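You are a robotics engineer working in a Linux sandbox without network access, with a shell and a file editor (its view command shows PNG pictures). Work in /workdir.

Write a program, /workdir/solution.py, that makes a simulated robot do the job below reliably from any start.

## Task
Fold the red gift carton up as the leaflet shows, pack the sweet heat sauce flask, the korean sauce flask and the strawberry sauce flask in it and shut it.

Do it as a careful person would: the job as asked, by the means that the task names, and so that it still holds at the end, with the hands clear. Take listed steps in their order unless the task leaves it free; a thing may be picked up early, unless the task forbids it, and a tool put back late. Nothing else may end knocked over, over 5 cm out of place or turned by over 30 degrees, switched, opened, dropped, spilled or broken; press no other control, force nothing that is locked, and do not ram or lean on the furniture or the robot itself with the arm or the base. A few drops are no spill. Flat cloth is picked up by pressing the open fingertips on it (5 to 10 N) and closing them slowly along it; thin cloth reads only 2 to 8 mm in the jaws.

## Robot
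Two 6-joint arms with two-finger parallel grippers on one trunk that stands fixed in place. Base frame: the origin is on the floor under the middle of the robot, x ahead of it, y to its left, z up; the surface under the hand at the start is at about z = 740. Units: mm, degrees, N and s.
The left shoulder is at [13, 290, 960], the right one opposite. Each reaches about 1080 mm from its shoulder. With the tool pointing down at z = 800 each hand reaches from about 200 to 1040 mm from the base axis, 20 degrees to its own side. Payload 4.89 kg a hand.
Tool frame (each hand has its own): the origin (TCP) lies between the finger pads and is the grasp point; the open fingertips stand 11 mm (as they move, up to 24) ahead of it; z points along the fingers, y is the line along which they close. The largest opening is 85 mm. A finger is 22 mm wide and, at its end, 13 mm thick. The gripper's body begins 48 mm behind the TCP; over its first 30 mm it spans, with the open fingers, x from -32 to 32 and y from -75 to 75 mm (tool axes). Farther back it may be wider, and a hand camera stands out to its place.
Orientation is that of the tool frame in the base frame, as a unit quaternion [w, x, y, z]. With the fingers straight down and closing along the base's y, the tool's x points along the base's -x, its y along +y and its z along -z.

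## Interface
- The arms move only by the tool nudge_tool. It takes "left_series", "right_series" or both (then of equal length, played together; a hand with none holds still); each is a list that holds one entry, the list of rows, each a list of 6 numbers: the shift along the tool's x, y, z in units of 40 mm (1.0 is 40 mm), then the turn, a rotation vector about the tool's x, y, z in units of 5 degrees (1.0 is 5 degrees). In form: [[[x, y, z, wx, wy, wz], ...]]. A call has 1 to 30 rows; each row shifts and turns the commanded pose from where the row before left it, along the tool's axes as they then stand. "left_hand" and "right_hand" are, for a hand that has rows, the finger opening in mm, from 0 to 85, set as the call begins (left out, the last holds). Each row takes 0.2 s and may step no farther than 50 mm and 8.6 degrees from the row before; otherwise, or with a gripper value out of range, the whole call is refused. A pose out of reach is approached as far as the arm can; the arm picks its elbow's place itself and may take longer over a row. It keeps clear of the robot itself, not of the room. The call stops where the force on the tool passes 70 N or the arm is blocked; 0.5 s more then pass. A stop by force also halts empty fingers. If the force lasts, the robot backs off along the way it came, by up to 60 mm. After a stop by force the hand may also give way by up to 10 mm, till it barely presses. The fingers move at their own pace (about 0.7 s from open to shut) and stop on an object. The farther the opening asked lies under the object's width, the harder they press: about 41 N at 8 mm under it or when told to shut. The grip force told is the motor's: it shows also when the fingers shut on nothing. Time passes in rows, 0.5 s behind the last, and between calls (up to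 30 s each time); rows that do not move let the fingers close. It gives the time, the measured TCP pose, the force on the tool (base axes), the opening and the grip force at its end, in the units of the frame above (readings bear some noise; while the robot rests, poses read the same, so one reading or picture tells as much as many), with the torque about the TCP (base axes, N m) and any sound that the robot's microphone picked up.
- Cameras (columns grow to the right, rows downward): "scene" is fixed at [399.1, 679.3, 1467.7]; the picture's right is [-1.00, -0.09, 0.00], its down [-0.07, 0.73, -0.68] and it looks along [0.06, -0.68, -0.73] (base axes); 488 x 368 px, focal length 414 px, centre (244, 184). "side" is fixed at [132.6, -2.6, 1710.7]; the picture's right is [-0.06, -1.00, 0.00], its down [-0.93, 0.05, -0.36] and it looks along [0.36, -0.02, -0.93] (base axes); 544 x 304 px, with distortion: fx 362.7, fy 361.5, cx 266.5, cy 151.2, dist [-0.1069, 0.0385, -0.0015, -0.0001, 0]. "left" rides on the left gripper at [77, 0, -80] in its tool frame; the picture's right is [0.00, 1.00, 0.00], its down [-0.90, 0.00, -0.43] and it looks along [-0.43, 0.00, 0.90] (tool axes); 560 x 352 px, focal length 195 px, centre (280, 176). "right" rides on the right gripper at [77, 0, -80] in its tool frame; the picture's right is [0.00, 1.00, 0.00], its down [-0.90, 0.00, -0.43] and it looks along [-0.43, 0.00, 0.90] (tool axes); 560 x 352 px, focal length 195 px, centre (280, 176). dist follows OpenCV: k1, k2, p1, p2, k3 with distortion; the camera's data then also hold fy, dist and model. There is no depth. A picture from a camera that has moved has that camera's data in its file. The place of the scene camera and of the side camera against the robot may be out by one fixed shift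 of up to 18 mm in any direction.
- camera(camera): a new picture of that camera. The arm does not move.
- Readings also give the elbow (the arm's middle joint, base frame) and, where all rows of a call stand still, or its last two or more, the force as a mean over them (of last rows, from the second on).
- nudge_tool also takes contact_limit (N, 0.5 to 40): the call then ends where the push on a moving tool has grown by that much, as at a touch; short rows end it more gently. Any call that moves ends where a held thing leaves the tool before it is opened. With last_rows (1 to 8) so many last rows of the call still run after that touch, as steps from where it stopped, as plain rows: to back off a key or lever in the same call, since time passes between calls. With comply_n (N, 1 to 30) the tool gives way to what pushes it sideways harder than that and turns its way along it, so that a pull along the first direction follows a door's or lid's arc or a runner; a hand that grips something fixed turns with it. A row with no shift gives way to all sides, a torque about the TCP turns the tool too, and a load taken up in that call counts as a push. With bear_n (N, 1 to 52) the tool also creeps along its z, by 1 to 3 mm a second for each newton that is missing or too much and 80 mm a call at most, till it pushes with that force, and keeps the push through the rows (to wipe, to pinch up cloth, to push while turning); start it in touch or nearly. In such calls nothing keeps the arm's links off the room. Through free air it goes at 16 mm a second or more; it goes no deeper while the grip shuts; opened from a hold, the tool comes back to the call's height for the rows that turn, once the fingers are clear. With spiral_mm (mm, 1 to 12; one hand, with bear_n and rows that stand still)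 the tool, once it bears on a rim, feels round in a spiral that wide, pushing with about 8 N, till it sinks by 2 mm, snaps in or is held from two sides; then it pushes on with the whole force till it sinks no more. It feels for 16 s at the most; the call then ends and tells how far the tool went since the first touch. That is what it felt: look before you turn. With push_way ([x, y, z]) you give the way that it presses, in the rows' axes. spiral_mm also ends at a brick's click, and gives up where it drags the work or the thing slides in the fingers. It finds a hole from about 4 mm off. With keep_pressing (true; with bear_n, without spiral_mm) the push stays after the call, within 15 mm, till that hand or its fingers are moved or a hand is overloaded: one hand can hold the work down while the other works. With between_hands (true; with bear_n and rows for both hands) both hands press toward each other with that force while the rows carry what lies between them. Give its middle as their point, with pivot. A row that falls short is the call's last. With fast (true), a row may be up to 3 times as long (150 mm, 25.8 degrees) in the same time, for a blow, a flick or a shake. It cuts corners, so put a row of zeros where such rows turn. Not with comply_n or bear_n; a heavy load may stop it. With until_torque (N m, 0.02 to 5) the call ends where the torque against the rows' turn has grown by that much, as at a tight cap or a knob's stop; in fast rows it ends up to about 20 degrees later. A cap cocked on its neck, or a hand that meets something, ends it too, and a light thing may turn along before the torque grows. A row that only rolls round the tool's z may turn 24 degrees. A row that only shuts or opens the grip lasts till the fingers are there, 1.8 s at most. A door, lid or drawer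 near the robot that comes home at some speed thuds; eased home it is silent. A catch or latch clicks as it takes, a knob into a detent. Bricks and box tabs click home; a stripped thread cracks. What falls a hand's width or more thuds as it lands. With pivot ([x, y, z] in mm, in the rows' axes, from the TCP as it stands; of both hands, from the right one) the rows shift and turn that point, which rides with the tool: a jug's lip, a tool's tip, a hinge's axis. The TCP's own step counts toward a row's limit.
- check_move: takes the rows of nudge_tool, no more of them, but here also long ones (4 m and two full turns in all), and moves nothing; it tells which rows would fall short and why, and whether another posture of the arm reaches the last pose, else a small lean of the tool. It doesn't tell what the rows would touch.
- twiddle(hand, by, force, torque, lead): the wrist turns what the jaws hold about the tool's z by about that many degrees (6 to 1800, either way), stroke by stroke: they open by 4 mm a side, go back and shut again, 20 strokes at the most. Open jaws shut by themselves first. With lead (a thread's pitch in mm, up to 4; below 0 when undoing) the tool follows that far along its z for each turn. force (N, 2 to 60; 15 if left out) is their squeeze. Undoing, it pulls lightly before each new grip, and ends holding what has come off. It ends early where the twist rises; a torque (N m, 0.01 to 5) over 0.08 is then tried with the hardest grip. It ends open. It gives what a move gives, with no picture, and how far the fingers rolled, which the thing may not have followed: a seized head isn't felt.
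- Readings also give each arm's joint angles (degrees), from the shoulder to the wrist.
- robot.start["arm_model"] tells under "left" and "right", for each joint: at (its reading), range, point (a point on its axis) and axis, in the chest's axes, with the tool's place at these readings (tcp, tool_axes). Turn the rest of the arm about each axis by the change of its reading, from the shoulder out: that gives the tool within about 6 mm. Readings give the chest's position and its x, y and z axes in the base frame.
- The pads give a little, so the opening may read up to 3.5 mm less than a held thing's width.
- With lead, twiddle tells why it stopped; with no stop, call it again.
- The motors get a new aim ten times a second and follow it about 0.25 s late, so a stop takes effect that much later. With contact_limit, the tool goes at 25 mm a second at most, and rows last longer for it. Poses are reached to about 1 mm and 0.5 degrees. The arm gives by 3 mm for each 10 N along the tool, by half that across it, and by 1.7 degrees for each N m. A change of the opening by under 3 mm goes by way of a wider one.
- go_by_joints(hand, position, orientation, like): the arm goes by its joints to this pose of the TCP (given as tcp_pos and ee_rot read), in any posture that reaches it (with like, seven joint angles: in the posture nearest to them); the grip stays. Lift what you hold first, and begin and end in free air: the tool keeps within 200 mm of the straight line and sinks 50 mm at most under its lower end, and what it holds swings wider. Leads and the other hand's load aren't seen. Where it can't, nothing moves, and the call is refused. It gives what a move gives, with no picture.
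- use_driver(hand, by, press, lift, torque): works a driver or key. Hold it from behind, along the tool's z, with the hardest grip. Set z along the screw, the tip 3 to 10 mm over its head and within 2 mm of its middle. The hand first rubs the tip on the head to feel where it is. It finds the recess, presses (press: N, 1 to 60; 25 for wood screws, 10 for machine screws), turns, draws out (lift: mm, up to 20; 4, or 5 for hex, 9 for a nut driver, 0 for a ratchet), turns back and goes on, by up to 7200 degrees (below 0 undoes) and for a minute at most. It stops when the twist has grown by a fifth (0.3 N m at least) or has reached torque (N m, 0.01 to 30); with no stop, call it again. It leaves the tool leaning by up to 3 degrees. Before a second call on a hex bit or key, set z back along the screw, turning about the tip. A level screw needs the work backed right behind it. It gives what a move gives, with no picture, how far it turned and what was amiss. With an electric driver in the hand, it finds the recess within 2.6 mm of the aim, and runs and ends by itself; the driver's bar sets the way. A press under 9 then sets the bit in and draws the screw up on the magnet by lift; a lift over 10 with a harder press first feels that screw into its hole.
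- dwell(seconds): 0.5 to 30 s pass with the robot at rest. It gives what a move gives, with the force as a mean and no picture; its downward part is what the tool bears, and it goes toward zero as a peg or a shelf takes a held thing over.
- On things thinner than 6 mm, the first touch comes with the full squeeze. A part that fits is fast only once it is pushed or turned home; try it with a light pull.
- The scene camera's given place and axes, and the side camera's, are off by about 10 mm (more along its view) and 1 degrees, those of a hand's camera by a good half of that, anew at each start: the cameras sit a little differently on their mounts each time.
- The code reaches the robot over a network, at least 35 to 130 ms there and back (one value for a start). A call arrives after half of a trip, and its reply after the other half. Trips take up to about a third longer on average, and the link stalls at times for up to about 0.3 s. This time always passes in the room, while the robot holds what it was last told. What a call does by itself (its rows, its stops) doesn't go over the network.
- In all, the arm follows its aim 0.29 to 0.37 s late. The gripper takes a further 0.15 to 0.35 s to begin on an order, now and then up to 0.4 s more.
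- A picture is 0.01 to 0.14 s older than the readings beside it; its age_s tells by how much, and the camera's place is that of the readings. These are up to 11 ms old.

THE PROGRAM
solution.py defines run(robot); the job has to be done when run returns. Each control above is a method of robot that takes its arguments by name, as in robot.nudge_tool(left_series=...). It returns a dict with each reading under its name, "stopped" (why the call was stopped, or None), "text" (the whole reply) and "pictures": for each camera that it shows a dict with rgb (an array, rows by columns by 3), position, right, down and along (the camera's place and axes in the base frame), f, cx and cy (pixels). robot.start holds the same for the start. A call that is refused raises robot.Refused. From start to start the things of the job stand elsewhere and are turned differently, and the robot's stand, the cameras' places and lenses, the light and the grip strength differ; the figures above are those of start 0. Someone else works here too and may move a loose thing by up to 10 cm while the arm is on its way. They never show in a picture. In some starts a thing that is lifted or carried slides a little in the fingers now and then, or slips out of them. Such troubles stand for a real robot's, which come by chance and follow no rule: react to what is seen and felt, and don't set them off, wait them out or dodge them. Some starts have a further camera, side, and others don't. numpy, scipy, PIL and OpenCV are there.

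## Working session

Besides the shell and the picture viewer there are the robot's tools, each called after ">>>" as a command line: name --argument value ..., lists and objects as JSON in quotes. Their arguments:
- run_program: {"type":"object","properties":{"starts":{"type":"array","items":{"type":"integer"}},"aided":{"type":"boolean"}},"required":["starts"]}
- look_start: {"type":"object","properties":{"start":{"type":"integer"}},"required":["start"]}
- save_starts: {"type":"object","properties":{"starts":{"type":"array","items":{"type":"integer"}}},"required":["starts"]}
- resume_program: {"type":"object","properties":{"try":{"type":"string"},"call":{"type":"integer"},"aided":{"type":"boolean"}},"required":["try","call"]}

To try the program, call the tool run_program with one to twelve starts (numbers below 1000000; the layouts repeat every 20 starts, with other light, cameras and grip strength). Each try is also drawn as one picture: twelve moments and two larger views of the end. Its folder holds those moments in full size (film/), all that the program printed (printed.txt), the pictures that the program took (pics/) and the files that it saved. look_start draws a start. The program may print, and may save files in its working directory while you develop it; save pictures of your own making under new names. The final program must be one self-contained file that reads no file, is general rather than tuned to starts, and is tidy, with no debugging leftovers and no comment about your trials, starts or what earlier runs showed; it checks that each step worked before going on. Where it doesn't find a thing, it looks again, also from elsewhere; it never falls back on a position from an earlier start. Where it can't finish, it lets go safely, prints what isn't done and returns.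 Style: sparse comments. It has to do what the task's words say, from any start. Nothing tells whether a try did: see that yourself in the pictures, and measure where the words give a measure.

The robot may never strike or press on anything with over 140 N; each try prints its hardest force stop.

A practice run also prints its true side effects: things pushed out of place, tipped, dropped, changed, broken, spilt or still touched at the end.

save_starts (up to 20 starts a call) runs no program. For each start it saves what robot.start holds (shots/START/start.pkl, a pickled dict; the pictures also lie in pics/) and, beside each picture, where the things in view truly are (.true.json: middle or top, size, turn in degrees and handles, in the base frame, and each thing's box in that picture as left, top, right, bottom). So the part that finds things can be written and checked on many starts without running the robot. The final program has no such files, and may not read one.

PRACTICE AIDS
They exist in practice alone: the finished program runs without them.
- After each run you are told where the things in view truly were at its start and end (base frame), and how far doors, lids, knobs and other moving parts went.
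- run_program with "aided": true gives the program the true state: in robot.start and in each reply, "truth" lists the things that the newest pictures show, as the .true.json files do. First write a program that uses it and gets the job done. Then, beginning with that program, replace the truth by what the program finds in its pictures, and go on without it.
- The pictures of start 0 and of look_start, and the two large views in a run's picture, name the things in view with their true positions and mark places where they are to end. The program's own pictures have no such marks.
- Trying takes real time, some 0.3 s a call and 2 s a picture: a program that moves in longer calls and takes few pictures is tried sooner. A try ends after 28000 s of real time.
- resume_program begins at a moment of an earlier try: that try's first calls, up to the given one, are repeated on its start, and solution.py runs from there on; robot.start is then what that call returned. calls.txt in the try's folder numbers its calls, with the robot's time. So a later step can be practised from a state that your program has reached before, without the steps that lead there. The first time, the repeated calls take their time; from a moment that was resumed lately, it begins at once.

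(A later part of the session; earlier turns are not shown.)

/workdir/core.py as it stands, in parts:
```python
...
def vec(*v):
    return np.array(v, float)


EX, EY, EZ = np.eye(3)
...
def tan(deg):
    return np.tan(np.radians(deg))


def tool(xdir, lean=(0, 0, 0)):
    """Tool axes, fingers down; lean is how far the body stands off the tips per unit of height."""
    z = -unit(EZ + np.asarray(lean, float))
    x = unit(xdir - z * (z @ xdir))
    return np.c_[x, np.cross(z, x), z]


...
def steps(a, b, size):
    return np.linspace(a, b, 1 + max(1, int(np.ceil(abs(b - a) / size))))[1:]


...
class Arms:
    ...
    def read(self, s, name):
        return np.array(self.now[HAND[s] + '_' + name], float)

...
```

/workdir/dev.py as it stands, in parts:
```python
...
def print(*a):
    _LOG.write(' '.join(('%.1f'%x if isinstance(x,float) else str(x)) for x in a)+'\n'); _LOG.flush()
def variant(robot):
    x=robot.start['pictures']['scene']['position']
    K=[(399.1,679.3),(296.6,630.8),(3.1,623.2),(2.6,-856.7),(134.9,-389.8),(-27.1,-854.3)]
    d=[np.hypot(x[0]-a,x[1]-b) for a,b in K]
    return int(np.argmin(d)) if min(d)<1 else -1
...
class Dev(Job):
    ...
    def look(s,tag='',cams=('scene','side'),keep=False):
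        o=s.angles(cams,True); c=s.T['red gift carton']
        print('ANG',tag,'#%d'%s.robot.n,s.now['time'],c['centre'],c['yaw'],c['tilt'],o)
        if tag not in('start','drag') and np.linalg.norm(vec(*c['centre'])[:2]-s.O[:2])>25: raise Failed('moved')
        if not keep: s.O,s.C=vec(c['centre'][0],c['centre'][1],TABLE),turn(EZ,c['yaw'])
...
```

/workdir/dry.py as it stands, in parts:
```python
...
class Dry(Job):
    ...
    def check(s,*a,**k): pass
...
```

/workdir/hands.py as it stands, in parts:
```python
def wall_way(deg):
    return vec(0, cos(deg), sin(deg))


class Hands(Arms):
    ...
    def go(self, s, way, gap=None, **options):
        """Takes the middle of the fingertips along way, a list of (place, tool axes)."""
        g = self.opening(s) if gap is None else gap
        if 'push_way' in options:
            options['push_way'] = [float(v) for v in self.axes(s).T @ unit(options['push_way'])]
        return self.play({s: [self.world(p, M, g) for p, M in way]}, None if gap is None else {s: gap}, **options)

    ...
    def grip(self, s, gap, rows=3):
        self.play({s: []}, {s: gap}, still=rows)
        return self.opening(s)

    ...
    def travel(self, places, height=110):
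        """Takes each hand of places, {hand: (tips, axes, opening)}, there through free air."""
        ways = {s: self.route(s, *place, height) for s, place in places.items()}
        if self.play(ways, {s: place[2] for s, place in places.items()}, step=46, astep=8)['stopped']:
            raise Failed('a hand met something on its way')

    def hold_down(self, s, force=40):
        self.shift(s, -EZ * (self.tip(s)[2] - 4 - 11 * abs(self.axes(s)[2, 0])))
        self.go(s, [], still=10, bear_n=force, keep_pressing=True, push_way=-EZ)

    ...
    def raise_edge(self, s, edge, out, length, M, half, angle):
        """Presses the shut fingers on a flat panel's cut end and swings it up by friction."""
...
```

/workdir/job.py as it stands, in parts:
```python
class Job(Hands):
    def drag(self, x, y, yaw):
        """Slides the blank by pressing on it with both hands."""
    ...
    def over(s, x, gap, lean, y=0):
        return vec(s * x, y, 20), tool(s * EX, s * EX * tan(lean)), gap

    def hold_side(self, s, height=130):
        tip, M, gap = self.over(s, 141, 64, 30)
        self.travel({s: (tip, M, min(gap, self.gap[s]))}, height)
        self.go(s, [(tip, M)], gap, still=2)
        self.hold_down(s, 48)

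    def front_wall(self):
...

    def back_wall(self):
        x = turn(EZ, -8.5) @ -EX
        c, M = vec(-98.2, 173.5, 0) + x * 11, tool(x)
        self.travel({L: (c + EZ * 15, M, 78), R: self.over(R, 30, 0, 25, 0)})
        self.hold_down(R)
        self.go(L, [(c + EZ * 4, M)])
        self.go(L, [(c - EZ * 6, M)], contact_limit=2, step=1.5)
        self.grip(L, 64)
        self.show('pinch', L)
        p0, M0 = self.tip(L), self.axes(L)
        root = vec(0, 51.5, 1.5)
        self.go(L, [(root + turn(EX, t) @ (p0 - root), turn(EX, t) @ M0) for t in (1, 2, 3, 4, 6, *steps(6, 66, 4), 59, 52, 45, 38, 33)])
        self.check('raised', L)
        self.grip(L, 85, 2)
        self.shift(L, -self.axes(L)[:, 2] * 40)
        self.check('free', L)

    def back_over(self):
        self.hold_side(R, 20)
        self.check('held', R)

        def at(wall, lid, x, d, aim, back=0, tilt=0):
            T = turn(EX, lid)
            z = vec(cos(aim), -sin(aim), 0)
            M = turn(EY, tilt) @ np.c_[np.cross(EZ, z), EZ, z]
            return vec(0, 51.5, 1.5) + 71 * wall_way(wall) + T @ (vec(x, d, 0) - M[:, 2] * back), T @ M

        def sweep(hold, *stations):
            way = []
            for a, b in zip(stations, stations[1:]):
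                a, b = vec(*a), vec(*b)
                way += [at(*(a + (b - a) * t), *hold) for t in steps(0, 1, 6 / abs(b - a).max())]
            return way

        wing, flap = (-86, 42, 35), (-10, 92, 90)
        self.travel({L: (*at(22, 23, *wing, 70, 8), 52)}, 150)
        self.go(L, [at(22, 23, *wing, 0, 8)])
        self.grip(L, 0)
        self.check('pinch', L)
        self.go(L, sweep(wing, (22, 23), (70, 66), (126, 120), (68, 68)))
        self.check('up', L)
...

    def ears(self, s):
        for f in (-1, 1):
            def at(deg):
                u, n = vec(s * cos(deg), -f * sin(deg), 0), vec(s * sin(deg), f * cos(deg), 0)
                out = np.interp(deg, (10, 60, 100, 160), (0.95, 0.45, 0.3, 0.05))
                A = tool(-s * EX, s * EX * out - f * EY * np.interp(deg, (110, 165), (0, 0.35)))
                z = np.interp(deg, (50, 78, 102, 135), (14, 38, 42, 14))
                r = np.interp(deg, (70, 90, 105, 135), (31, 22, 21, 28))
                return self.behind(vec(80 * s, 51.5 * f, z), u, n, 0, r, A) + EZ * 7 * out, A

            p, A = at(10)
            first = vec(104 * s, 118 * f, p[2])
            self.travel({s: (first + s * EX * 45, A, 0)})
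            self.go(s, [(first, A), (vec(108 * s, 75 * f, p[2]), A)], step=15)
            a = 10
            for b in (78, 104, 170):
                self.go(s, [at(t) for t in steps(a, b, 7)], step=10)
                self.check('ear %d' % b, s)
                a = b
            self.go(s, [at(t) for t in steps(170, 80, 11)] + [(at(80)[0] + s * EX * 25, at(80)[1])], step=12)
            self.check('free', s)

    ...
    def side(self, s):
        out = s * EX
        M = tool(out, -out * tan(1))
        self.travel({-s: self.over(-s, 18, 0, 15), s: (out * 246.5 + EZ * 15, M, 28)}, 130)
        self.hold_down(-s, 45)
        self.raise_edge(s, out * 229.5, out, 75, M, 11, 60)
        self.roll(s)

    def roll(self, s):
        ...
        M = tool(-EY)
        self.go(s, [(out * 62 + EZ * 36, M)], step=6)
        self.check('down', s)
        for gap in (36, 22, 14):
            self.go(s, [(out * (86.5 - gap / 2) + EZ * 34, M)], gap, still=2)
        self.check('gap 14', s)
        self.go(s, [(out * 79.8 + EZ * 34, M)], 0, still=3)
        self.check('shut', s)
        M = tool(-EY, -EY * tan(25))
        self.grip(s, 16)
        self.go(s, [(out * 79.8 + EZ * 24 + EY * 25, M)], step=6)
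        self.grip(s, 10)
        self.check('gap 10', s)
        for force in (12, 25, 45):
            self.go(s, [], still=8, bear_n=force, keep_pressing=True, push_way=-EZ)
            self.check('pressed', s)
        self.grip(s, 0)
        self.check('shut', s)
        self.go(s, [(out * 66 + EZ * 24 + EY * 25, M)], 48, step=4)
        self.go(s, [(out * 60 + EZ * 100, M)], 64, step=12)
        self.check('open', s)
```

```bash
cd /workdir && ls runs/028_start0 runs/028_start0/film runs/028_start0/pics | head -80; cat mont.py; cat kin.py | head -80; cat dry.py; cat ortho.py
```

```text
runs/028_start0:
calls.txt
film
film.png
log.txt
pics
printed.txt
solution.py

runs/028_start0/film:
00_0s.png
01_6s.png
02_21s.png
03_35s.png
04_49s.png
05_63s.png
06_78s.png
07_91s.png
08_99s.png
09_117s.png
10_141s.png
11_145s.png

runs/028_start0/pics:
000_left.json
000_left.png
000_right.json
000_right.png
000_scene.json
000_scene.png
000_side.json
000_side.png
001_scene.json
001_scene.png
002_side.json
002_side.png
011_scene.json
011_scene.png
012_side.json
012_side.png
024_right.json
024_right.png
026_right.json
026_right.png
028_right.json
028_right.png
038_right.json
038_right.png
042_right.json
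042_right.png
047_right.json
047_right.png
048_scene.json
048_scene.png
049_side.json
049_side.png
061_left.json
061_left.png
065_left.json
065_left.png
066_scene.json
066_scene.png
067_side.json
067_side.png
073_right.json
073_right.png
079_left.json
079_left.png
083_left.json
083_left.png
087_left.json
087_left.png
090_left.json
090_left.png
091_right.json
091_right.png
094_left.json
094_left.png
095_right.json
095_right.png
import sys, cv2, numpy as np
def mont(files, out, cols=2, scale=1.0, labels=None):
    ims=[cv2.imread(f) if isinstance(f,str) else f for f in files]
    ims=[cv2.resize(i,None,fx=scale,fy=scale,interpolation=cv2.INTER_CUBIC) for i in ims]
    h=max(i.shape[0] for i in ims); w=max(i.shape[1] for i in ims)
    rows=(len(ims)+cols-1)//cols
    M=np.zeros((rows*h,cols*w,3),np.uint8)
    for k,i in enumerate(ims):
        r,c=divmod(k,cols); M[r*h:r*h+i.shape[0],c*w:c*w+i.shape[1]]=i
        if labels: cv2.putText(M,str(labels[k]),(c*w+4,r*h+16),cv2.FONT_HERSHEY_SIMPLEX,0.5,(0,255,255),1)
    cv2.imwrite(out,M)
if __name__=='__main__':
    out=sys.argv[1]; cols=int(sys.argv[2]); sc=float(sys.argv[3]); fs=sys.argv[4:]
    mont(fs,out,cols,sc,[f[-28:] for f in fs])
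import numpy as np
def ik(s,p,M):
    """joint angles and capsules of arm s for a TCP pose"""
    m=np.array([1,s,1.]); B=np.array([60,-420,959.8])
    p=p*m; z=M[:,2]*m; x=M[:,0]*m; y=M[:,1]*m
    W=p-242*z-B; h=np.hypot(*W[:2])
    q1=np.arctan2(W[1],W[0])-np.arcsin(min(1,132/h))
    r=np.array([np.cos(q1),np.sin(q1),0]); t=np.array([-r[1],r[0],0]); e=np.array([0,0,1.])
    d=-np.cross(t,z); q6=np.degrees(np.arccos(z@t)); d/=np.linalg.norm(d)
    w2=W-100*d; w1=w2-127*t; a,b=w1@r,w1[2]; D=np.hypot(a,b)
    c=(D*D-425**2-392**2)/(2*425*392); q4=np.arccos(np.clip(c,-1,1))
    q2=np.arctan2(a,b)-np.arctan2(392*np.sin(q4),425+392*np.cos(q4))
    el=425*(np.sin(q2)*r+np.cos(q2)*e)
    q5=np.degrees(q2+q4-np.arctan2(-d[2],d@r)); q7=np.degrees(np.arctan2(np.cross(-d,x)@z,-d@x))
    T=p-B
    C=dict(base=(-200*e,20*e,62),sh=(38*t,158*t,60),upper=(138*t,138*t+el,50),elbow=(el+27*t,el+147*t,55),fore=(el+6*t,w1,38),
      w1=(w1-20*t,w1+120*t,40),w2=(w2-10*d,w2+110*d,40),w3=(W-20*z,W+90*z,40),body=(T-140*z,T-85*z,40),
      knuck=(T-55*z-38*y,T-55*z+38*y,22),cam=(T-96*z+78*x,T-96*z+78*x,24),box=(T-98*z-35*x,T-98*z-35*x,22))
    C={k:((u+B)*m,(v+B)*m,rr) for k,(u,v,rr) in C.items()}
    return dict(q=np.r_[np.degrees([q1,q2,q4]),q5,q6,q7],D=D,h=h,C=C)
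def seg(a,b,c,d):
    u,v,w=b-a,d-c,a-c; A,Bb,Cc,D,E=u@u+1e-9,u@v,v@v+1e-9,u@w,v@w
    s=np.clip((Bb*E-Cc*D)/(A*Cc-Bb*Bb+1e-9),0,1); t=np.clip((Bb*s+E)/Cc,0,1); s=np.clip((Bb*t-D)/A,0,1)
    return np.linalg.norm(w+s*u-t*v)
FAR=('fore','w1','w2','w3','body','knuck','cam','box')
def apart(A,B):
    return min((seg(*A['C'][i][:2],*B['C'][j][:2])-A['C'][i][2]-B['C'][j][2],i+'-'+j) for i in FAR+('elbow',) for j in FAR+('elbow',))
def own(A):
    return min((seg(*A['C'][i][:2],*A['C'][j][:2])-A['C'][i][2]-A['C'][j][2],i+'-'+j) for i in FAR[1:] for j in('base','sh','upper'))
def wrist(A):
    return min((seg(*A['C'][i][:2],*A['C']['fore'][:2])-A['C'][i][2]-38,i+'-fore') for i in FAR[3:])
def low(A):
    return min((min(A['C'][i][0][2],A['C'][i][1][2])-A['C'][i][2]-740,i) for i in FAR)
import numpy as np,sys,kin
exec(''.join(open(f).read() for f in('core.py','hands.py','job.py')))
class Dry(Job):
    def __init__(s,x,y,yaw):
        s.O,s.C=vec(x,y,TABLE),turn(EZ,yaw); s.gap={L:85.,R:85.}; s.f=np.zeros(3); s.now={}
        s.P={h:(vec(x,y-h*170,900),tool(-EX)) for h in HAND}; s.K={h:kin.ik(h,*s.P[h]) for h in HAND}; s.reset()
    hard,hold,again=45,0,1
    def reset(s): s.w={}
    def pose(s,h): return s.P[h]
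    def opening(s,h): return s.gap[h]
    def force(s,h): return s.f
    def check(s,*a,**k): pass
    def play(s,ways,gaps=None,step=42,astep=7.5,wait=0,still=0,loaded=False,**o):
        s.gap.update(gaps or {})
        ps={h:s.split(*s.P[h],ways[h] or [s.P[h]],42,7.5) for h in ways}; n=max(map(len,ps.values()))
        if 'push_way' in o: s.f=-s.P[list(ways)[0]][1]@vec(*o['push_way'])*o['bear_n']
        for i in range(n):
            for h in ways:
                s.P[h]=ps[h][min(i,len(ps[h])-1)]; old=s.K[h]['q']; k=s.K[h]=kin.ik(h,*s.P[h]); t=HAND[h][0]
                at=s.C.T@(s.P[h][0]-s.O)
                s.note('reach',817-k['D'],t,at); s.note('own',kin.own(k)[0],t+kin.own(k)[1],at); s.note('low',kin.low(k)[0],t+kin.low(k)[1],at)
                s.note('wrist',kin.wrist(k)[0],t+kin.wrist(k)[1],at); s.note('q7',175-abs(k['q'][5]),t,at); s.note('sing',90-abs(k['q'][4]-90),t,at); s.note('near',k['h'],t,at)
                s.note('q4',164-k['q'][2],t,at); s.note('jump',-abs(k['q']-old).max(),t,at)
            s.note('arms',*kin.apart(s.K[L],s.K[R]),at)
        return dict(stopped=None,text='')
    def note(s,k,v,t,at):
        if k not in s.w or v<s.w[k][0]: s.w[k]=(v,t,at)
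    def report(s,tag,all=False):
        lim=dict(reach=25,own=72,wrist=45,low=10,q7=10,sing=18,near=200,q4=5,arms=40,jump=-25)
        print('  %-10s'%tag,'  '.join('%s %d %s@%d,%d,%d'%(k,v,t,*at) for k,(v,t,at) in s.w.items() if all or v<lim[k])); s.reset()
if __name__=='__main__':
    steps_=sys.argv[1].split(';')
    for P in eval(sys.argv[2]):
        print(P); b=Dry(*P)
        for st in steps_: eval('b.'+st); b.report(st[:10])
import json,cv2,numpy as np,glob,sys
from scipy.optimize import least_squares
def load(f):
    c=json.load(open(f.replace('.png','.json'))); c={k:np.array(v) if isinstance(v,list) else v for k,v in c.items()}
    c['rgb']=cv2.imread(f)[:,:,::-1].copy(); return c
def proj(c,P):
    d=P-c['position']; z=d@c['along']
    x=d@c['right']/z; y=d@c['down']/z
    if 'dist' in c:
        k1,k2,p1,p2,k3=c['dist']; r=x*x+y*y; s=1+k1*r+k2*r*r+k3*r**3
        x,y=x*s+2*p1*x*y+p2*(r+2*x*x),y*s+p1*(r+2*y*y)+2*p2*x*y
    return np.stack([c['cx']+c['f']*x,c['cy']+c.get('fy',c['f'])*y],-1)
def ortho(c,O,yaw,x0,x1,y0,y1,s=4,z=743):
    X,Y=np.meshgrid(np.arange(x0,x1,1/s),np.arange(y1,y0,-1/s)); a=np.radians(yaw)
    P=np.stack([O[0]+X*np.cos(a)-Y*np.sin(a),O[1]+X*np.sin(a)+Y*np.cos(a),X*0+z],-1)
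    uv=(proj(c,P)-0.5).astype(np.float32)
    im=cv2.remap(c['rgb'][:,:,::-1],uv[...,0],uv[...,1],cv2.INTER_CUBIC)
    return np.clip(im*1.5,0,255).astype(np.uint8)
def grid(im,x0,x1,y0,y1,s):
    for x in range(int(np.ceil(x0/10))*10,x1,10):
        for y in range(int(np.ceil(y0/10))*10,y1,10):
            cv2.circle(im,(int((x-x0)*s),int((y1-y)*s)),2 if x%50==0 and y%50==0 else 1,(255,255,0),-1)
        if x%20==0: cv2.putText(im,str(x),(int((x-x0)*s)-10,12),0,.4,(255,255,255))
    for y in range(int(np.ceil(y0/20))*20,y1,20): cv2.putText(im,str(y),(0,int((y1-y)*s)+4),0,.4,(255,255,255))
    return im
if __name__=='__main__':
    from mont import mont
    R='runs/002_start0/pics/'
    o=[]
    for f,box in(('035',(-245,-55,-130,70)),('033',(55,245,-100,100)),('040',(-140,50,-20,180)),('042',(-145,45,100,300))):
        o.append(grid(ortho(load(R+f+'_left.png'),(472.2,132.4),-77,*box,s=4.8),*box,4.8))
    mont(o,'v/a.png',2,1)
```

View /workdir/start0/pics/000_scene.png

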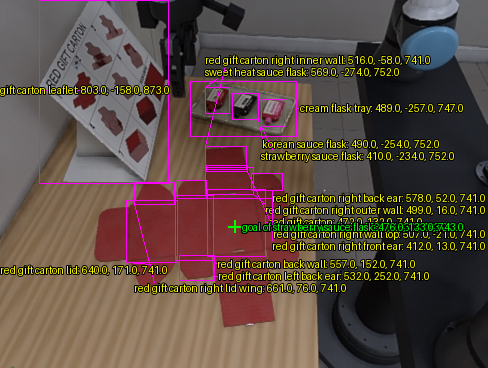

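```bash
cd /workdir && python3 mont.py v/a.png 2 1.6 runs/028_start0/pics/066_scene.png runs/028_start0/pics/083_left.png runs/028_start0/pics/087_left.png runs/028_start0/pics/091_right.png && ls runs/028_start0/pics | tail -12
```

```text
091_right.json
091_right.png
094_left.json
094_left.png
095_right.json
095_right.png
098_left.json
098_left.png
101_scene.json
101_scene.png
102_side.json
102_side.png
```

View /workdir/v/a.png

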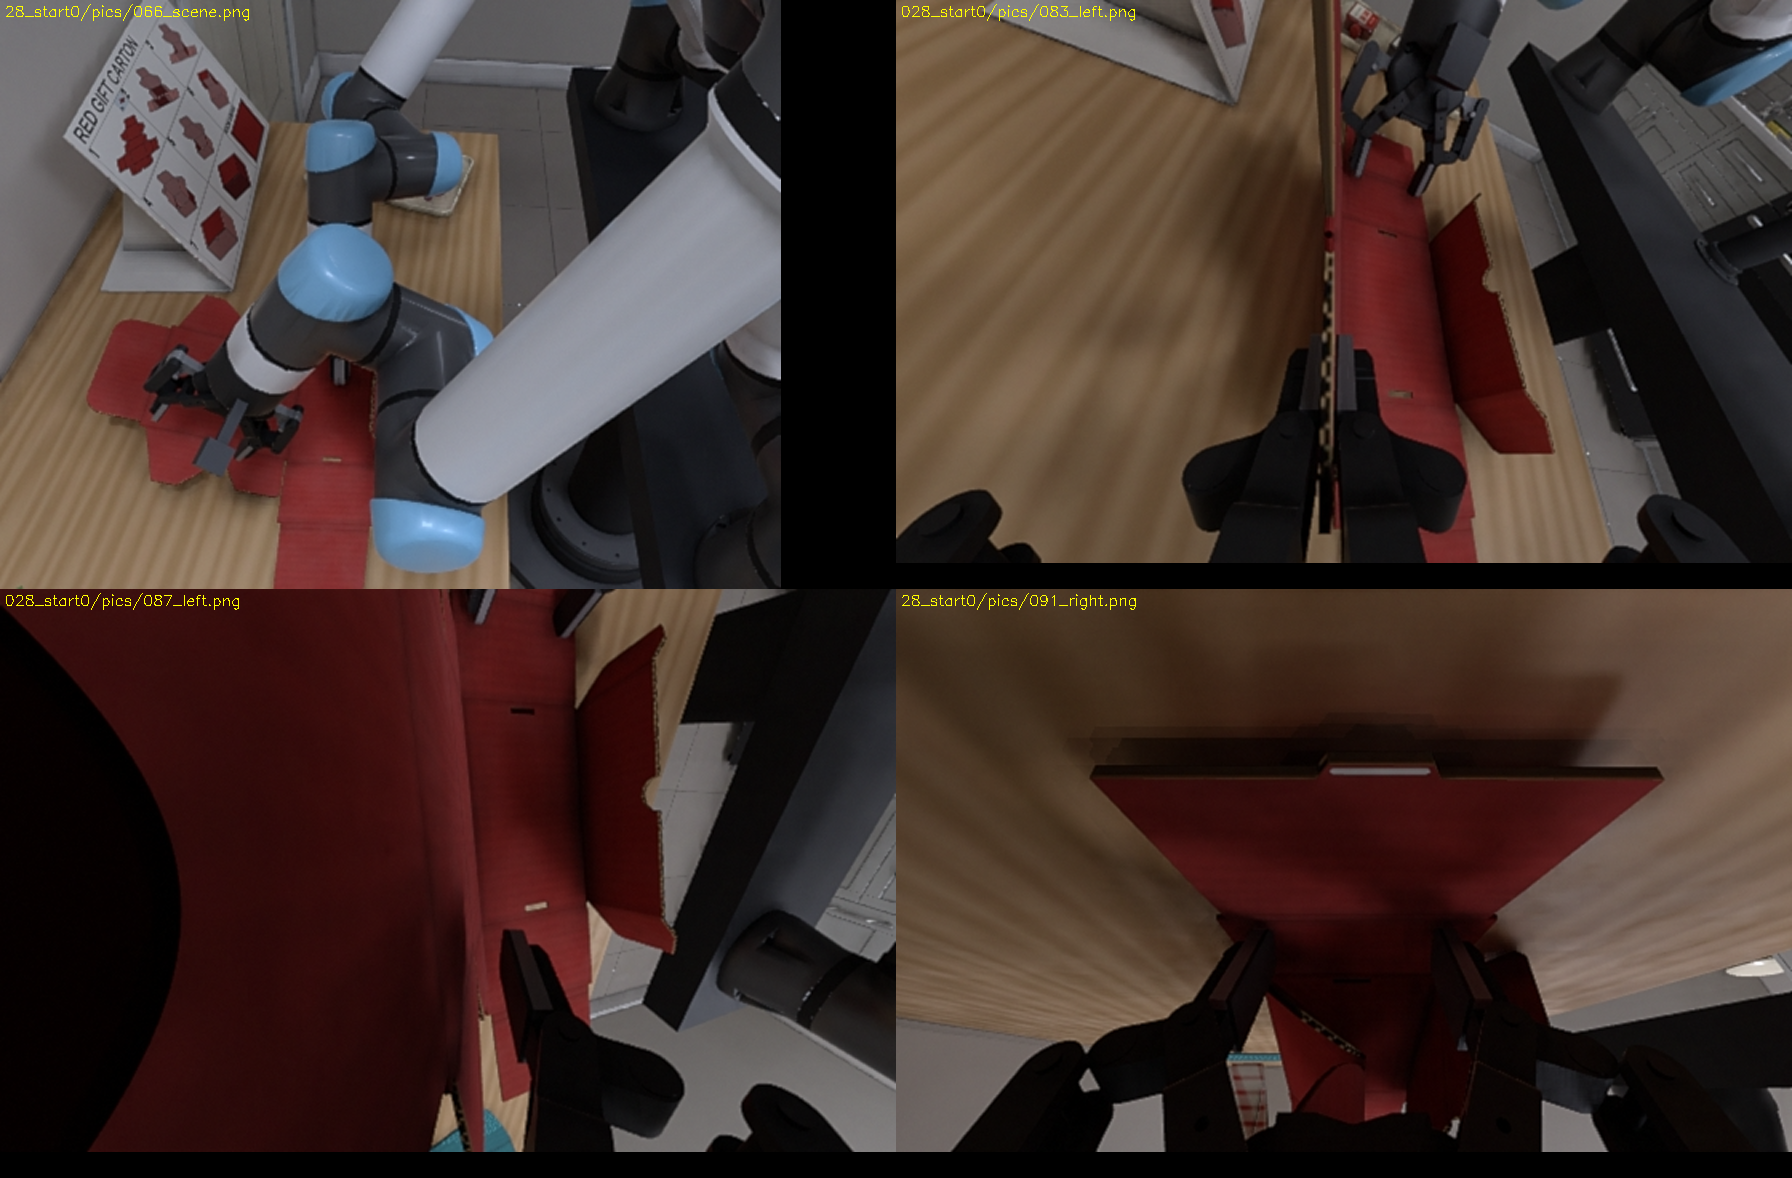

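```bash
cd /workdir
python3 - <<'E'
s=open('job.py').read()
a=s.index('    def back_wall(self):'); b=s.index('    def ears(self, s):')
new='''    def back_wall(self):
        M = tool(-EY, -EY * tan(1))
        self.travel({R: self.over(R, 10, 0, 25, 10), L: (vec(0, 304, 15), M, 0)})
        self.hold_down(R, 45)
        self.raise_edge(L, vec(0, 287, 0), EY, 64.5, M, 11, 60)
        root = vec(0, 51.5, 1.5)

        def axes(deg):
            return tool(-EX, EY * tan(90 - deg))

        def at(wall, lid, d=92):
            return root + 71 * wall_way(wall) + d * wall_way(lid), axes(lid)

        def sweep(*stations):
            way = []
            for a, b in zip(stations, stations[1:]):
                a, b = vec(*a), vec(*b)
                way += [at(*(a + (b - a) * t)) for t in steps(0, 1, 6 / abs(b - a).max())]
            return way

        M = axes(70)
        self.travel({L: (vec(0, 261.5, 19) - M[:, 2] * 35, M, 50), R: self.over(R, 141, 0, 30)}, 60)
        self.hold_side(R, 10)
        self.check('flap', L)
        self.go(L, [(vec(0, 261.5, 19), M), (vec(0, 235.2, 37.2), M)], step=12)
        self.grip(L, 0)
        self.check('pinch', L)
        lead = lambda t: root + (170.7 - min(2, t / 10)) * wall_way(t)
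        self.go(L, [(lead(t) + 38 * wall_way(70 + t / 9), axes(70 + t / 9)) for t in steps(0, 72, 4)])
        self.check('up', L)
        self.grip(L, 14, 2)
        self.go(L, [at(74, 74, 130), at(74, 74)], step=12)
        self.check('slid', L)
        self.grip(L, 0)
        self.check('deep', L)
        self.go(L, sweep((74, 74), (122, 116)))
        self.check('122', L)
        self.go(L, sweep((122, 116), (138, 92), (153, 84)))
        self.check('153', L, ('left', 'right'))
        self.go(L, [], still=16, bear_n=self.hard)
        self.check('pressed', L, ('left', 'right'))
        self.go(L, sweep((160, 84), (135, 66), (90, 54)))
        self.check('back', L)
        self.go(L, [at(90, 54, 110), at(90, 60, 185)], 40, wait=2, step=25)

'''
s=s[:a]+new+s[b:]
a=s.index("        M = tool(-EY, -EY * tan(25))\n        self.grip(s, 16)")
s=s[:a]+'''        M = tool(-EY, -EY * tan(25))
        self.grip(s, 16)
        self.go(s, [(out * 78.5 + EZ * 24 + EY * 25, M)], step=6)
        self.check('lean', s)
        for gap, force in self.presses:
            self.go(s, [], gap, still=8, bear_n=force, keep_pressing=True, push_way=-EZ)
            self.check('pressed %d %d' % (gap, force), s)
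        self.go(s, [(out * 66 + EZ * 24 + EY * 25, M)], 48, step=4)
        self.go(s, [(out * 60 + EZ * 100, M)], 64, step=12)
        self.check('open', s)
'''
open('job.py','w').write(s)
E
cat > m.py <<'E'

def run(robot):
  b=Dev(robot); v=variant(robot)
  b.hard=45
  try:
    b.drag(510,230,-88); b.look('drag')
    if v==0:
      b.presses=((16,15),(10,15),(0,15),(0,45)); b.side(L); b.look('left side')
    if v==1:
      b.presses=((0,15),(0,45),(10,45),(0,45)); b.side(R); b.look('right side')
    if v==2:
      b.back_wall(); b.look('back')
    if v==3:
      b.front_wall(); b.look('front')
      b.back_wall(); b.look('back')
  except Failed as e: print('FAILED',e)
E
sed -i 's/hard,hold,again=45,0,1/hard,presses=45,((0,15),)/' dry.py
python3 dry.py 'back_wall();side(L);side(R)' '[(505,213,-87),(560,250,-80),(500,330,-88)]'; cat b.sh; ./b.sh
```

```text
(505, 213, -87)
  back_wall( 
  side(L)    
  side(R)    
(560, 250, -80)
  back_wall( 
  side(L)    
  side(R)    
(500, 330, -88)
  back_wall( 
  side(L)    
  side(R)    
cat core.py hands.py job.py dev.py m.py > solution.py
```

>>> run_program --starts '[0,20,40,60]' --aided true

```text
start 0: the program ran to its end; ended at 87 s after 63 calls; force stops 0; side effects: gift box left side is still touched; gift box left roll is still touched; gift box left inner is still touched; picture: runs/029_start0/film.png
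truly, at the start (base frame, mm): red gift carton middle [472.0, 132.0, 741.0], turned -77.0 degrees; sweet heat sauce flask middle [569.0, -274.0, 752.0], turned 79.0 degrees; red gift carton inside top [476.0, 133.0, 743.0], turned -77.0 degrees; korean sauce flask middle [490.0, -254.0, 752.0], turned 72.0 degrees; strawberry sauce flask middle [410.0, -234.0, 752.0], turned 78.0 degrees; gift carton leaflet middle [803.0, -158.0, 873.0], turned -85.0 degrees; red gift carton right back ear middle [578.0, 52.0, 741.0], turned to 0.0 degrees (shut 90.0, open 0.0); red gift carton back wall middle [557.0, 152.0, 741.0], turned to -0.0 degrees (shut 90.0, open 0.0); red gift carton right outer wall middle [499.0, 16.0, 741.0], turned to 0.0 degrees (shut 90.0, open 0.0); red gift carton right lid wing middle [661.0, 76.0, 741.0], turned to 0.0 degrees (shut 90.0, open 0.0); red gift carton lid middle [640.0, 171.0, 741.0], turned to -0.0 degrees (shut 90.0, open 0.0); cream flask tray middle [489.0, -257.0, 747.0], turned 76.0 degrees; red gift carton right wall top middle [507.0, -21.0, 741.0], turned to -0.0 degrees (shut 90.0, open 0.0); red gift carton left back ear middle [532.0, 252.0, 741.0], turned to 0.0 degrees (shut 90.0, open 0.0); red gift carton right inner wall middle [516.0, -58.0, 741.0], turned to -0.0 degrees (shut 90.0, open 0.0); red gift carton right front ear middle [412.0, 13.0, 741.0], turned to -0.0 degrees (shut 90.0, open 0.0)
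truly, at the end (base frame, mm): red gift carton middle [490.0, 202.0, 784.0], turned -84.0 degrees; sweet heat sauce flask middle [569.0, -274.0, 752.0], turned 79.0 degrees; red gift carton inside top [495.0, 203.0, 785.0], turned -84.0 degrees; korean sauce flask middle [490.0, -254.0, 752.0], turned 72.0 degrees; strawberry sauce flask middle [410.0, -234.0, 752.0], turned 78.0 degrees; red gift carton left inner wall middle [488.0, 271.0, 858.0], turned to 120.3 degrees (shut 90.0, open 0.0); red gift carton left outer wall middle [483.0, 292.0, 835.0], turned to 64.5 degrees (shut 90.0, open 0.0); red gift carton left wall top middle [485.0, 301.0, 872.0], turned to 14.3 degrees (shut 90.0, open 0.0); red gift carton left back ear middle [564.0, 313.0, 798.0], turned to 1.3 degrees (shut 90.0, open 0.0); red gift carton left front ear middle [395.0, 291.0, 812.0], turned to 1.3 degrees (shut 90.0, open 0.0); red gift carton right outer wall middle [504.0, 86.0, 761.0], turned to 2.1 degrees (shut 90.0, open 0.0); red gift carton back wall middle [577.0, 213.0, 776.0], turned to -0.0 degrees (shut 90.0, open 0.0); red gift carton right wall top middle [508.0, 48.0, 755.0], turned to 1.0 degrees (shut 90.0, open 0.0); red gift carton front wall middle [405.0, 191.0, 791.0], turned to 0.2 degrees (shut 90.0, open 0.0); red gift carton right front ear middle [417.0, 91.0, 770.0], turned to 0.1 degrees (shut 90.0, open 0.0); red gift carton right inner wall middle [512.0, 11.0, 750.0], turned to 0.8 degrees (shut 90.0, open 0.0)
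truly, parts that move: red gift carton right back ear turns from 90 (shut) to 0 (open) degrees: 0 at the start, 0 to 0.1 on the way, 0.1 at the end; red gift carton back wall turns from 90 (shut) to 0 (open) degrees: -0 at the start, -0.2 to -0 on the way, -0 at the end; red gift carton right outer wall turns from 90 (shut) to 0 (open) degrees: 0 at the start, 0 to 2.1 on the way, 2.1 at the end; red gift carton right lid wing turns from 90 (shut) to 0 (open) degrees: 0 at the start, 0 to 0 on the way, 0 at the end; red gift carton lid turns from 90 (shut) to 0 (open) degrees: -0 at the start, -0 to -0 on the way, -0 at the end; red gift carton right wall top turns from 90 (shut) to 0 (open) degrees: -0 at the start, -0 to 1.1 on the way, 1 at the end; red gift carton left back ear turns from 90 (shut) to 0 (open) degrees: 0 at the start, 0 to 1.3 on the way, 1.3 at the end; red gift carton right inner wall turns from 90 (shut) to 0 (open) degrees: -0 at the start, -0 to 0.8 on the way, 0.8 at the end

start 20: the program ran to its end; ended at 88 s after 63 calls; force stops 0; side effects: none; picture: runs/029_start20/film.png
truly, at the start (base frame, mm): red gift carton middle [472.0, 133.0, 741.0], turned -77.0 degrees; sweet heat sauce flask middle [569.0, -274.0, 752.0], turned 79.0 degrees; red gift carton inside top [475.0, 133.0, 743.0], turned -77.0 degrees; korean sauce flask middle [490.0, -254.0, 752.0], turned 72.0 degrees; strawberry sauce flask middle [410.0, -233.0, 752.0], turned 78.0 degrees; gift carton leaflet middle [803.0, -158.0, 873.0], turned -85.0 degrees; red gift carton lid middle [640.0, 172.0, 741.0], turned to -0.0 degrees (shut 90.0, open 0.0); red gift carton right lid wing middle [661.0, 76.0, 741.0], turned to 0.0 degrees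 (shut 90.0, open 0.0); red gift carton back wall middle [556.0, 152.0, 741.0], turned to -0.0 degrees (shut 90.0, open 0.0); red gift carton tuck flap middle [719.0, 190.0, 741.0], turned to -0.0 degrees (shut 90.0, open 0.0); red gift carton right back ear middle [578.0, 52.0, 741.0], turned to 0.0 degrees (shut 90.0, open 0.0); red gift carton left lid wing middle [617.0, 267.0, 741.0], turned to 0.0 degrees (shut 90.0, open 0.0); red gift carton left back ear middle [532.0, 252.0, 741.0], turned to 0.0 degrees (shut 90.0, open 0.0); cream flask tray middle [489.0, -256.0, 747.0], turned 76.0 degrees; red gift carton right outer wall middle [499.0, 17.0, 741.0], turned to 0.0 degrees (shut 90.0, open 0.0); red gift carton right wall top middle [507.0, -21.0, 741.0], turned to -0.0 degrees (shut 90.0, open 0.0)
truly, at the end (base frame, mm): red gift carton middle [490.0, 239.0, 742.0], turned -91.0 degrees; sweet heat sauce flask middle [569.0, -274.0, 752.0], turned 79.0 degrees; red gift carton inside top [494.0, 239.0, 743.0], turned -91.0 degrees; korean sauce flask middle [490.0, -254.0, 752.0], turned 72.0 degrees; red gift carton right inner wall middle [489.0, 148.0, 794.0], turned to 92.4 degrees (shut 90.0, open 0.0); red gift carton right wall top middle [489.0, 114.0, 802.0], turned to 53.3 degrees (shut 90.0, open 0.0); red gift carton right outer wall middle [489.0, 134.0, 770.0], turned to 53.3 degrees (shut 90.0, open 0.0); red gift carton right back ear middle [575.0, 135.0, 742.0], turned to 0.9 degrees (shut 90.0, open 0.0); red gift carton left outer wall middle [491.0, 358.0, 742.0], turned to 0.5 degrees (shut 90.0, open 0.0); red gift carton right front ear middle [404.0, 137.0, 742.0], turned to 0.9 degrees (shut 90.0, open 0.0); red gift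 carton left wall top middle [492.0, 397.0, 742.0], turned to 0.4 degrees (shut 90.0, open 0.0); red gift carton back wall middle [577.0, 238.0, 742.0], turned to -0.0 degrees (shut 90.0, open 0.0); red gift carton left inner wall middle [492.0, 435.0, 743.0], turned to 0.3 degrees (shut 90.0, open 0.0); red gift carton left back ear middle [577.0, 341.0, 742.0], turned to 0.4 degrees (shut 90.0, open 0.0); red gift carton left front ear middle [406.0, 342.0, 742.0], turned to 1.0 degrees (shut 90.0, open 0.0); red gift carton front wall middle [404.0, 240.0, 742.0], turned to -0.1 degrees (shut 90.0, open 0.0)
truly, parts that move: red gift carton lid turns from 90 (shut) to 0 (open) degrees: -0 at the start, -0 to -0 on the way, -0 at the end; red gift carton right lid wing turns from 90 (shut) to 0 (open) degrees: 0 at the start, 0 to 1.2 on the way, 1.2 at the end; red gift carton back wall turns from 90 (shut) to 0 (open) degrees: -0 at the start, -0.1 to 0.1 on the way, -0 at the end; red gift carton tuck flap turns from 90 (shut) to 0 (open) degrees: -0 at the start, -0 to -0 on the way, -0 at the end; red gift carton right back ear turns from 90 (shut) to 0 (open) degrees: 0 at the start, 0 to 1.5 on the way, 0.9 at the end; red gift carton left lid wing turns from 90 (shut) to 0 (open) degrees: 0 at the start, 0 to 0 on the way, 0 at the end; red gift carton left back ear turns from 90 (shut) to 0 (open) degrees: 0 at the start, 0 to 0.4 on the way, 0.4 at the end; red gift carton right outer wall turns from 90 (shut) to 0 (open) degrees: 0 at the start, 0 to 97.2 on the way, 53.3 at the end

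start 40: the program ran to its end; ended at 83 s after 52 calls; force stops 0; side effects: gift box right side is still touched; picture: runs/029_start40/film.png
truly, at the start (base frame, mm): red gift carton middle [472.0, 132.0, 741.0], turned -77.0 degrees; sweet heat sauce flask middle [569.0, -274.0, 752.0], turned 79.0 degrees; red gift carton inside top [476.0, 133.0, 743.0], turned -77.0 degrees; korean sauce flask middle [490.0, -254.0, 752.0], turned 72.0 degrees; strawberry sauce flask middle [410.0, -234.0, 752.0], turned 78.0 degrees; cream flask tray middle [489.0, -257.0, 747.0], turned 76.0 degrees; red gift carton back wall middle [557.0, 152.0, 741.0], turned to -0.0 degrees (shut 90.0, open 0.0); red gift carton left back ear middle [532.0, 252.0, 741.0], turned to 0.0 degrees (shut 90.0, open 0.0); red gift carton lid middle [640.0, 171.0, 741.0], turned to -0.0 degrees (shut 90.0, open 0.0); red gift carton right back ear middle [578.0, 52.0, 741.0], turned to 0.0 degrees (shut 90.0, open 0.0); red gift carton left outer wall middle [445.0, 248.0, 741.0], turned to 0.0 degrees (shut 90.0, open 0.0); red gift carton left lid wing middle [617.0, 267.0, 741.0], turned to 0.0 degrees (shut 90.0, open 0.0); red gift carton right outer wall middle [499.0, 16.0, 741.0], turned to 0.0 degrees (shut 90.0, open 0.0); red gift carton right lid wing middle [661.0, 76.0, 741.0], turned to 0.0 degrees (shut 90.0, open 0.0); red gift carton front wall middle [387.0, 113.0, 741.0], turned to -0.0 degrees (shut 90.0, open 0.0); red gift carton left wall top middle [436.0, 286.0, 741.0], turned to -0.0 degrees (shut 90.0, open 0.0)
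truly, at the end (base frame, mm): red gift carton middle [507.0, 215.0, 742.0], turned -86.0 degrees; sweet heat sauce flask middle [569.0, -274.0, 752.0], turned 79.0 degrees; red gift carton inside top [511.0, 216.0, 743.0], turned -86.0 degrees; korean sauce flask middle [490.0, -254.0, 752.0], turned 72.0 degrees; strawberry sauce flask middle [410.0, -234.0, 752.0], turned 78.0 degrees; red gift carton right wall top middle [518.0, 58.0, 741.0], turned to 3.4 degrees (shut 90.0, open 0.0); red gift carton right outer wall middle [516.0, 97.0, 741.0], turned to -0.2 degrees (shut 90.0, open 0.0); red gift carton right inner wall middle [521.0, 20.0, 744.0], turned to 0.0 degrees (shut 90.0, open 0.0); red gift carton right back ear middle [595.0, 118.0, 758.0], turned to 0.1 degrees (shut 90.0, open 0.0); red gift carton right front ear middle [429.0, 107.0, 742.0], turned to 1.4 degrees (shut 90.0, open 0.0); red gift carton tuck flap middle [620.0, 223.0, 895.0], turned to -58.6 degrees (shut 90.0, open 0.0); red gift carton right lid wing middle [616.0, 124.0, 824.0], turned to -1.2 degrees (shut 90.0, open 0.0); red gift carton back wall middle [590.0, 221.0, 759.0], turned to 29.0 degrees (shut 90.0, open 0.0); red gift carton lid middle [609.0, 222.0, 825.0], turned to 74.6 degrees (shut 90.0, open 0.0); red gift carton front wall middle [421.0, 209.0, 742.0], turned to 0.1 degrees (shut 90.0, open 0.0); red gift carton left lid wing middle [603.0, 320.0, 824.0], turned to -1.2 degrees (shut 90.0, open 0.0)
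truly, parts that move: red gift carton back wall turns from 90 (shut) to 0 (open) degrees: -0 at the start, -0.1 to 83.1 on the way, 29 at the end; red gift carton left back ear turns from 90 (shut) to 0 (open) degrees: 0 at the start, 0 to 0.1 on the way, 0 at the end; red gift carton lid turns from 90 (shut) to 0 (open) degrees: -0 at the start, -0 to 135.5 on the way, 74.6 at the end; red gift carton right back ear turns from 90 (shut) to 0 (open) degrees: 0 at the start, 0 to 0.1 on the way, 0.1 at the end; red gift carton left outer wall turns from 90 (shut) to 0 (open) degrees: 0 at the start, -0.1 to 0 on the way, 0 at the end; red gift carton left lid wing turns from 90 (shut) to 0 (open) degrees: 0 at the start, -2.7 to 0 on the way, -1.2 at the end; red gift carton right outer wall turns from 90 (shut) to 0 (open) degrees: 0 at the start, -7.8 to 0.7 on the way, -0.2 at the end; red gift carton right lid wing turns from 90 (shut) to 0 (open) degrees: 0 at the start, -2.7 to 0.1 on the way, -1.2 at the end

start 60: the program ran to its end; ended at 143 s after 83 calls; force stops 0; side effects: gift box right side is still touched; picture: runs/029_start60/film.png
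truly, at the start (base frame, mm): red gift carton middle [472.0, 133.0, 741.0], turned -77.0 degrees; sweet heat sauce flask middle [569.0, -274.0, 752.0], turned 79.0 degrees; red gift carton inside top [475.0, 133.0, 743.0], turned -77.0 degrees; korean sauce flask middle [490.0, -254.0, 752.0], turned 72.0 degrees; strawberry sauce flask middle [410.0, -233.0, 752.0], turned 78.0 degrees; red gift carton tuck flap middle [719.0, 190.0, 741.0], turned to -0.0 degrees (shut 90.0, open 0.0); red gift carton lid middle [640.0, 172.0, 741.0], turned to -0.0 degrees (shut 90.0, open 0.0); red gift carton left lid wing middle [617.0, 267.0, 741.0], turned to 0.0 degrees (shut 90.0, open 0.0); red gift carton right lid wing middle [661.0, 76.0, 741.0], turned to 0.0 degrees (shut 90.0, open 0.0); red gift carton back wall middle [556.0, 152.0, 741.0], turned to -0.0 degrees (shut 90.0, open 0.0); red gift carton left back ear middle [532.0, 252.0, 741.0], turned to 0.0 degrees (shut 90.0, open 0.0); red gift carton right back ear middle [578.0, 52.0, 741.0], turned to 0.0 degrees (shut 90.0, open 0.0); gift carton leaflet middle [803.0, -158.0, 873.0], turned -85.0 degrees; red gift carton left outer wall middle [445.0, 248.0, 741.0], turned to 0.0 degrees (shut 90.0, open 0.0); cream flask tray middle [489.0, -256.0, 747.0], turned 76.0 degrees; red gift carton right outer wall middle [499.0, 17.0, 741.0], turned to 0.0 degrees (shut 90.0, open 0.0)
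truly, at the end (base frame, mm): red gift carton middle [510.0, 214.0, 742.0], turned -85.0 degrees; sweet heat sauce flask middle [569.0, -274.0, 752.0], turned 79.0 degrees; red gift carton inside top [514.0, 214.0, 743.0], turned -85.0 degrees; korean sauce flask middle [490.0, -254.0, 752.0], turned 72.0 degrees; strawberry sauce flask middle [410.0, -233.0, 752.0], turned 78.0 degrees; red gift carton right wall top middle [523.0, 57.0, 741.0], turned to 3.1 degrees (shut 90.0, open 0.0); red gift carton right outer wall middle [520.0, 95.0, 741.0], turned to -0.2 degrees (shut 90.0, open 0.0); red gift carton right inner wall middle [526.0, 19.0, 743.0], turned to -0.1 degrees (shut 90.0, open 0.0); red gift carton right front ear middle [453.0, 112.0, 776.0], turned to -40.2 degrees (shut 90.0, open 0.0); red gift carton right back ear middle [599.0, 118.0, 758.0], turned to 0.1 degrees (shut 90.0, open 0.0); red gift carton tuck flap middle [620.0, 223.0, 896.0], turned to -57.6 degrees (shut 90.0, open 0.0); red gift carton right lid wing middle [619.0, 124.0, 824.0], turned to -1.1 degrees (shut 90.0, open 0.0); red gift carton front wall middle [460.0, 210.0, 777.0], turned to 92.5 degrees (shut 90.0, open 0.0); red gift carton back wall middle [593.0, 221.0, 759.0], turned to 29.3 degrees (shut 90.0, open 0.0); red gift carton lid middle [611.0, 222.0, 825.0], turned to 75.4 degrees (shut 90.0, open 0.0); red gift carton left lid wing middle [604.0, 320.0, 824.0], turned to -1.1 degrees (shut 90.0, open 0.0)
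truly, parts that move: red gift carton tuck flap turns from 90 (shut) to 0 (open) degrees: -0 at the start, -133.7 to 63.9 on the way, -57.6 at the end; red gift carton lid turns from 90 (shut) to 0 (open) degrees: -0 at the start, -0.1 to 136 on the way, 75.4 at the end; red gift carton left lid wing turns from 90 (shut) to 0 (open) degrees: 0 at the start, -3.5 to 0.8 on the way, -1.1 at the end; red gift carton right lid wing turns from 90 (shut) to 0 (open) degrees: 0 at the start, -3.5 to 0.1 on the way, -1.1 at the end; red gift carton back wall turns from 90 (shut) to 0 (open) degrees: -0 at the start, -0.1 to 81.7 on the way, 29.3 at the end; red gift carton left back ear turns from 90 (shut) to 0 (open) degrees: 0 at the start, 0 to 0.9 on the way, 0.9 at the end; red gift carton right back ear turns from 90 (shut) to 0 (open) degrees: 0 at the start, 0 to 0.1 on the way, 0.1 at the end; red gift carton left outer wall turns from 90 (shut) to 0 (open) degrees: 0 at the start, -0.2 to 0.7 on the way, 0 at the end
```

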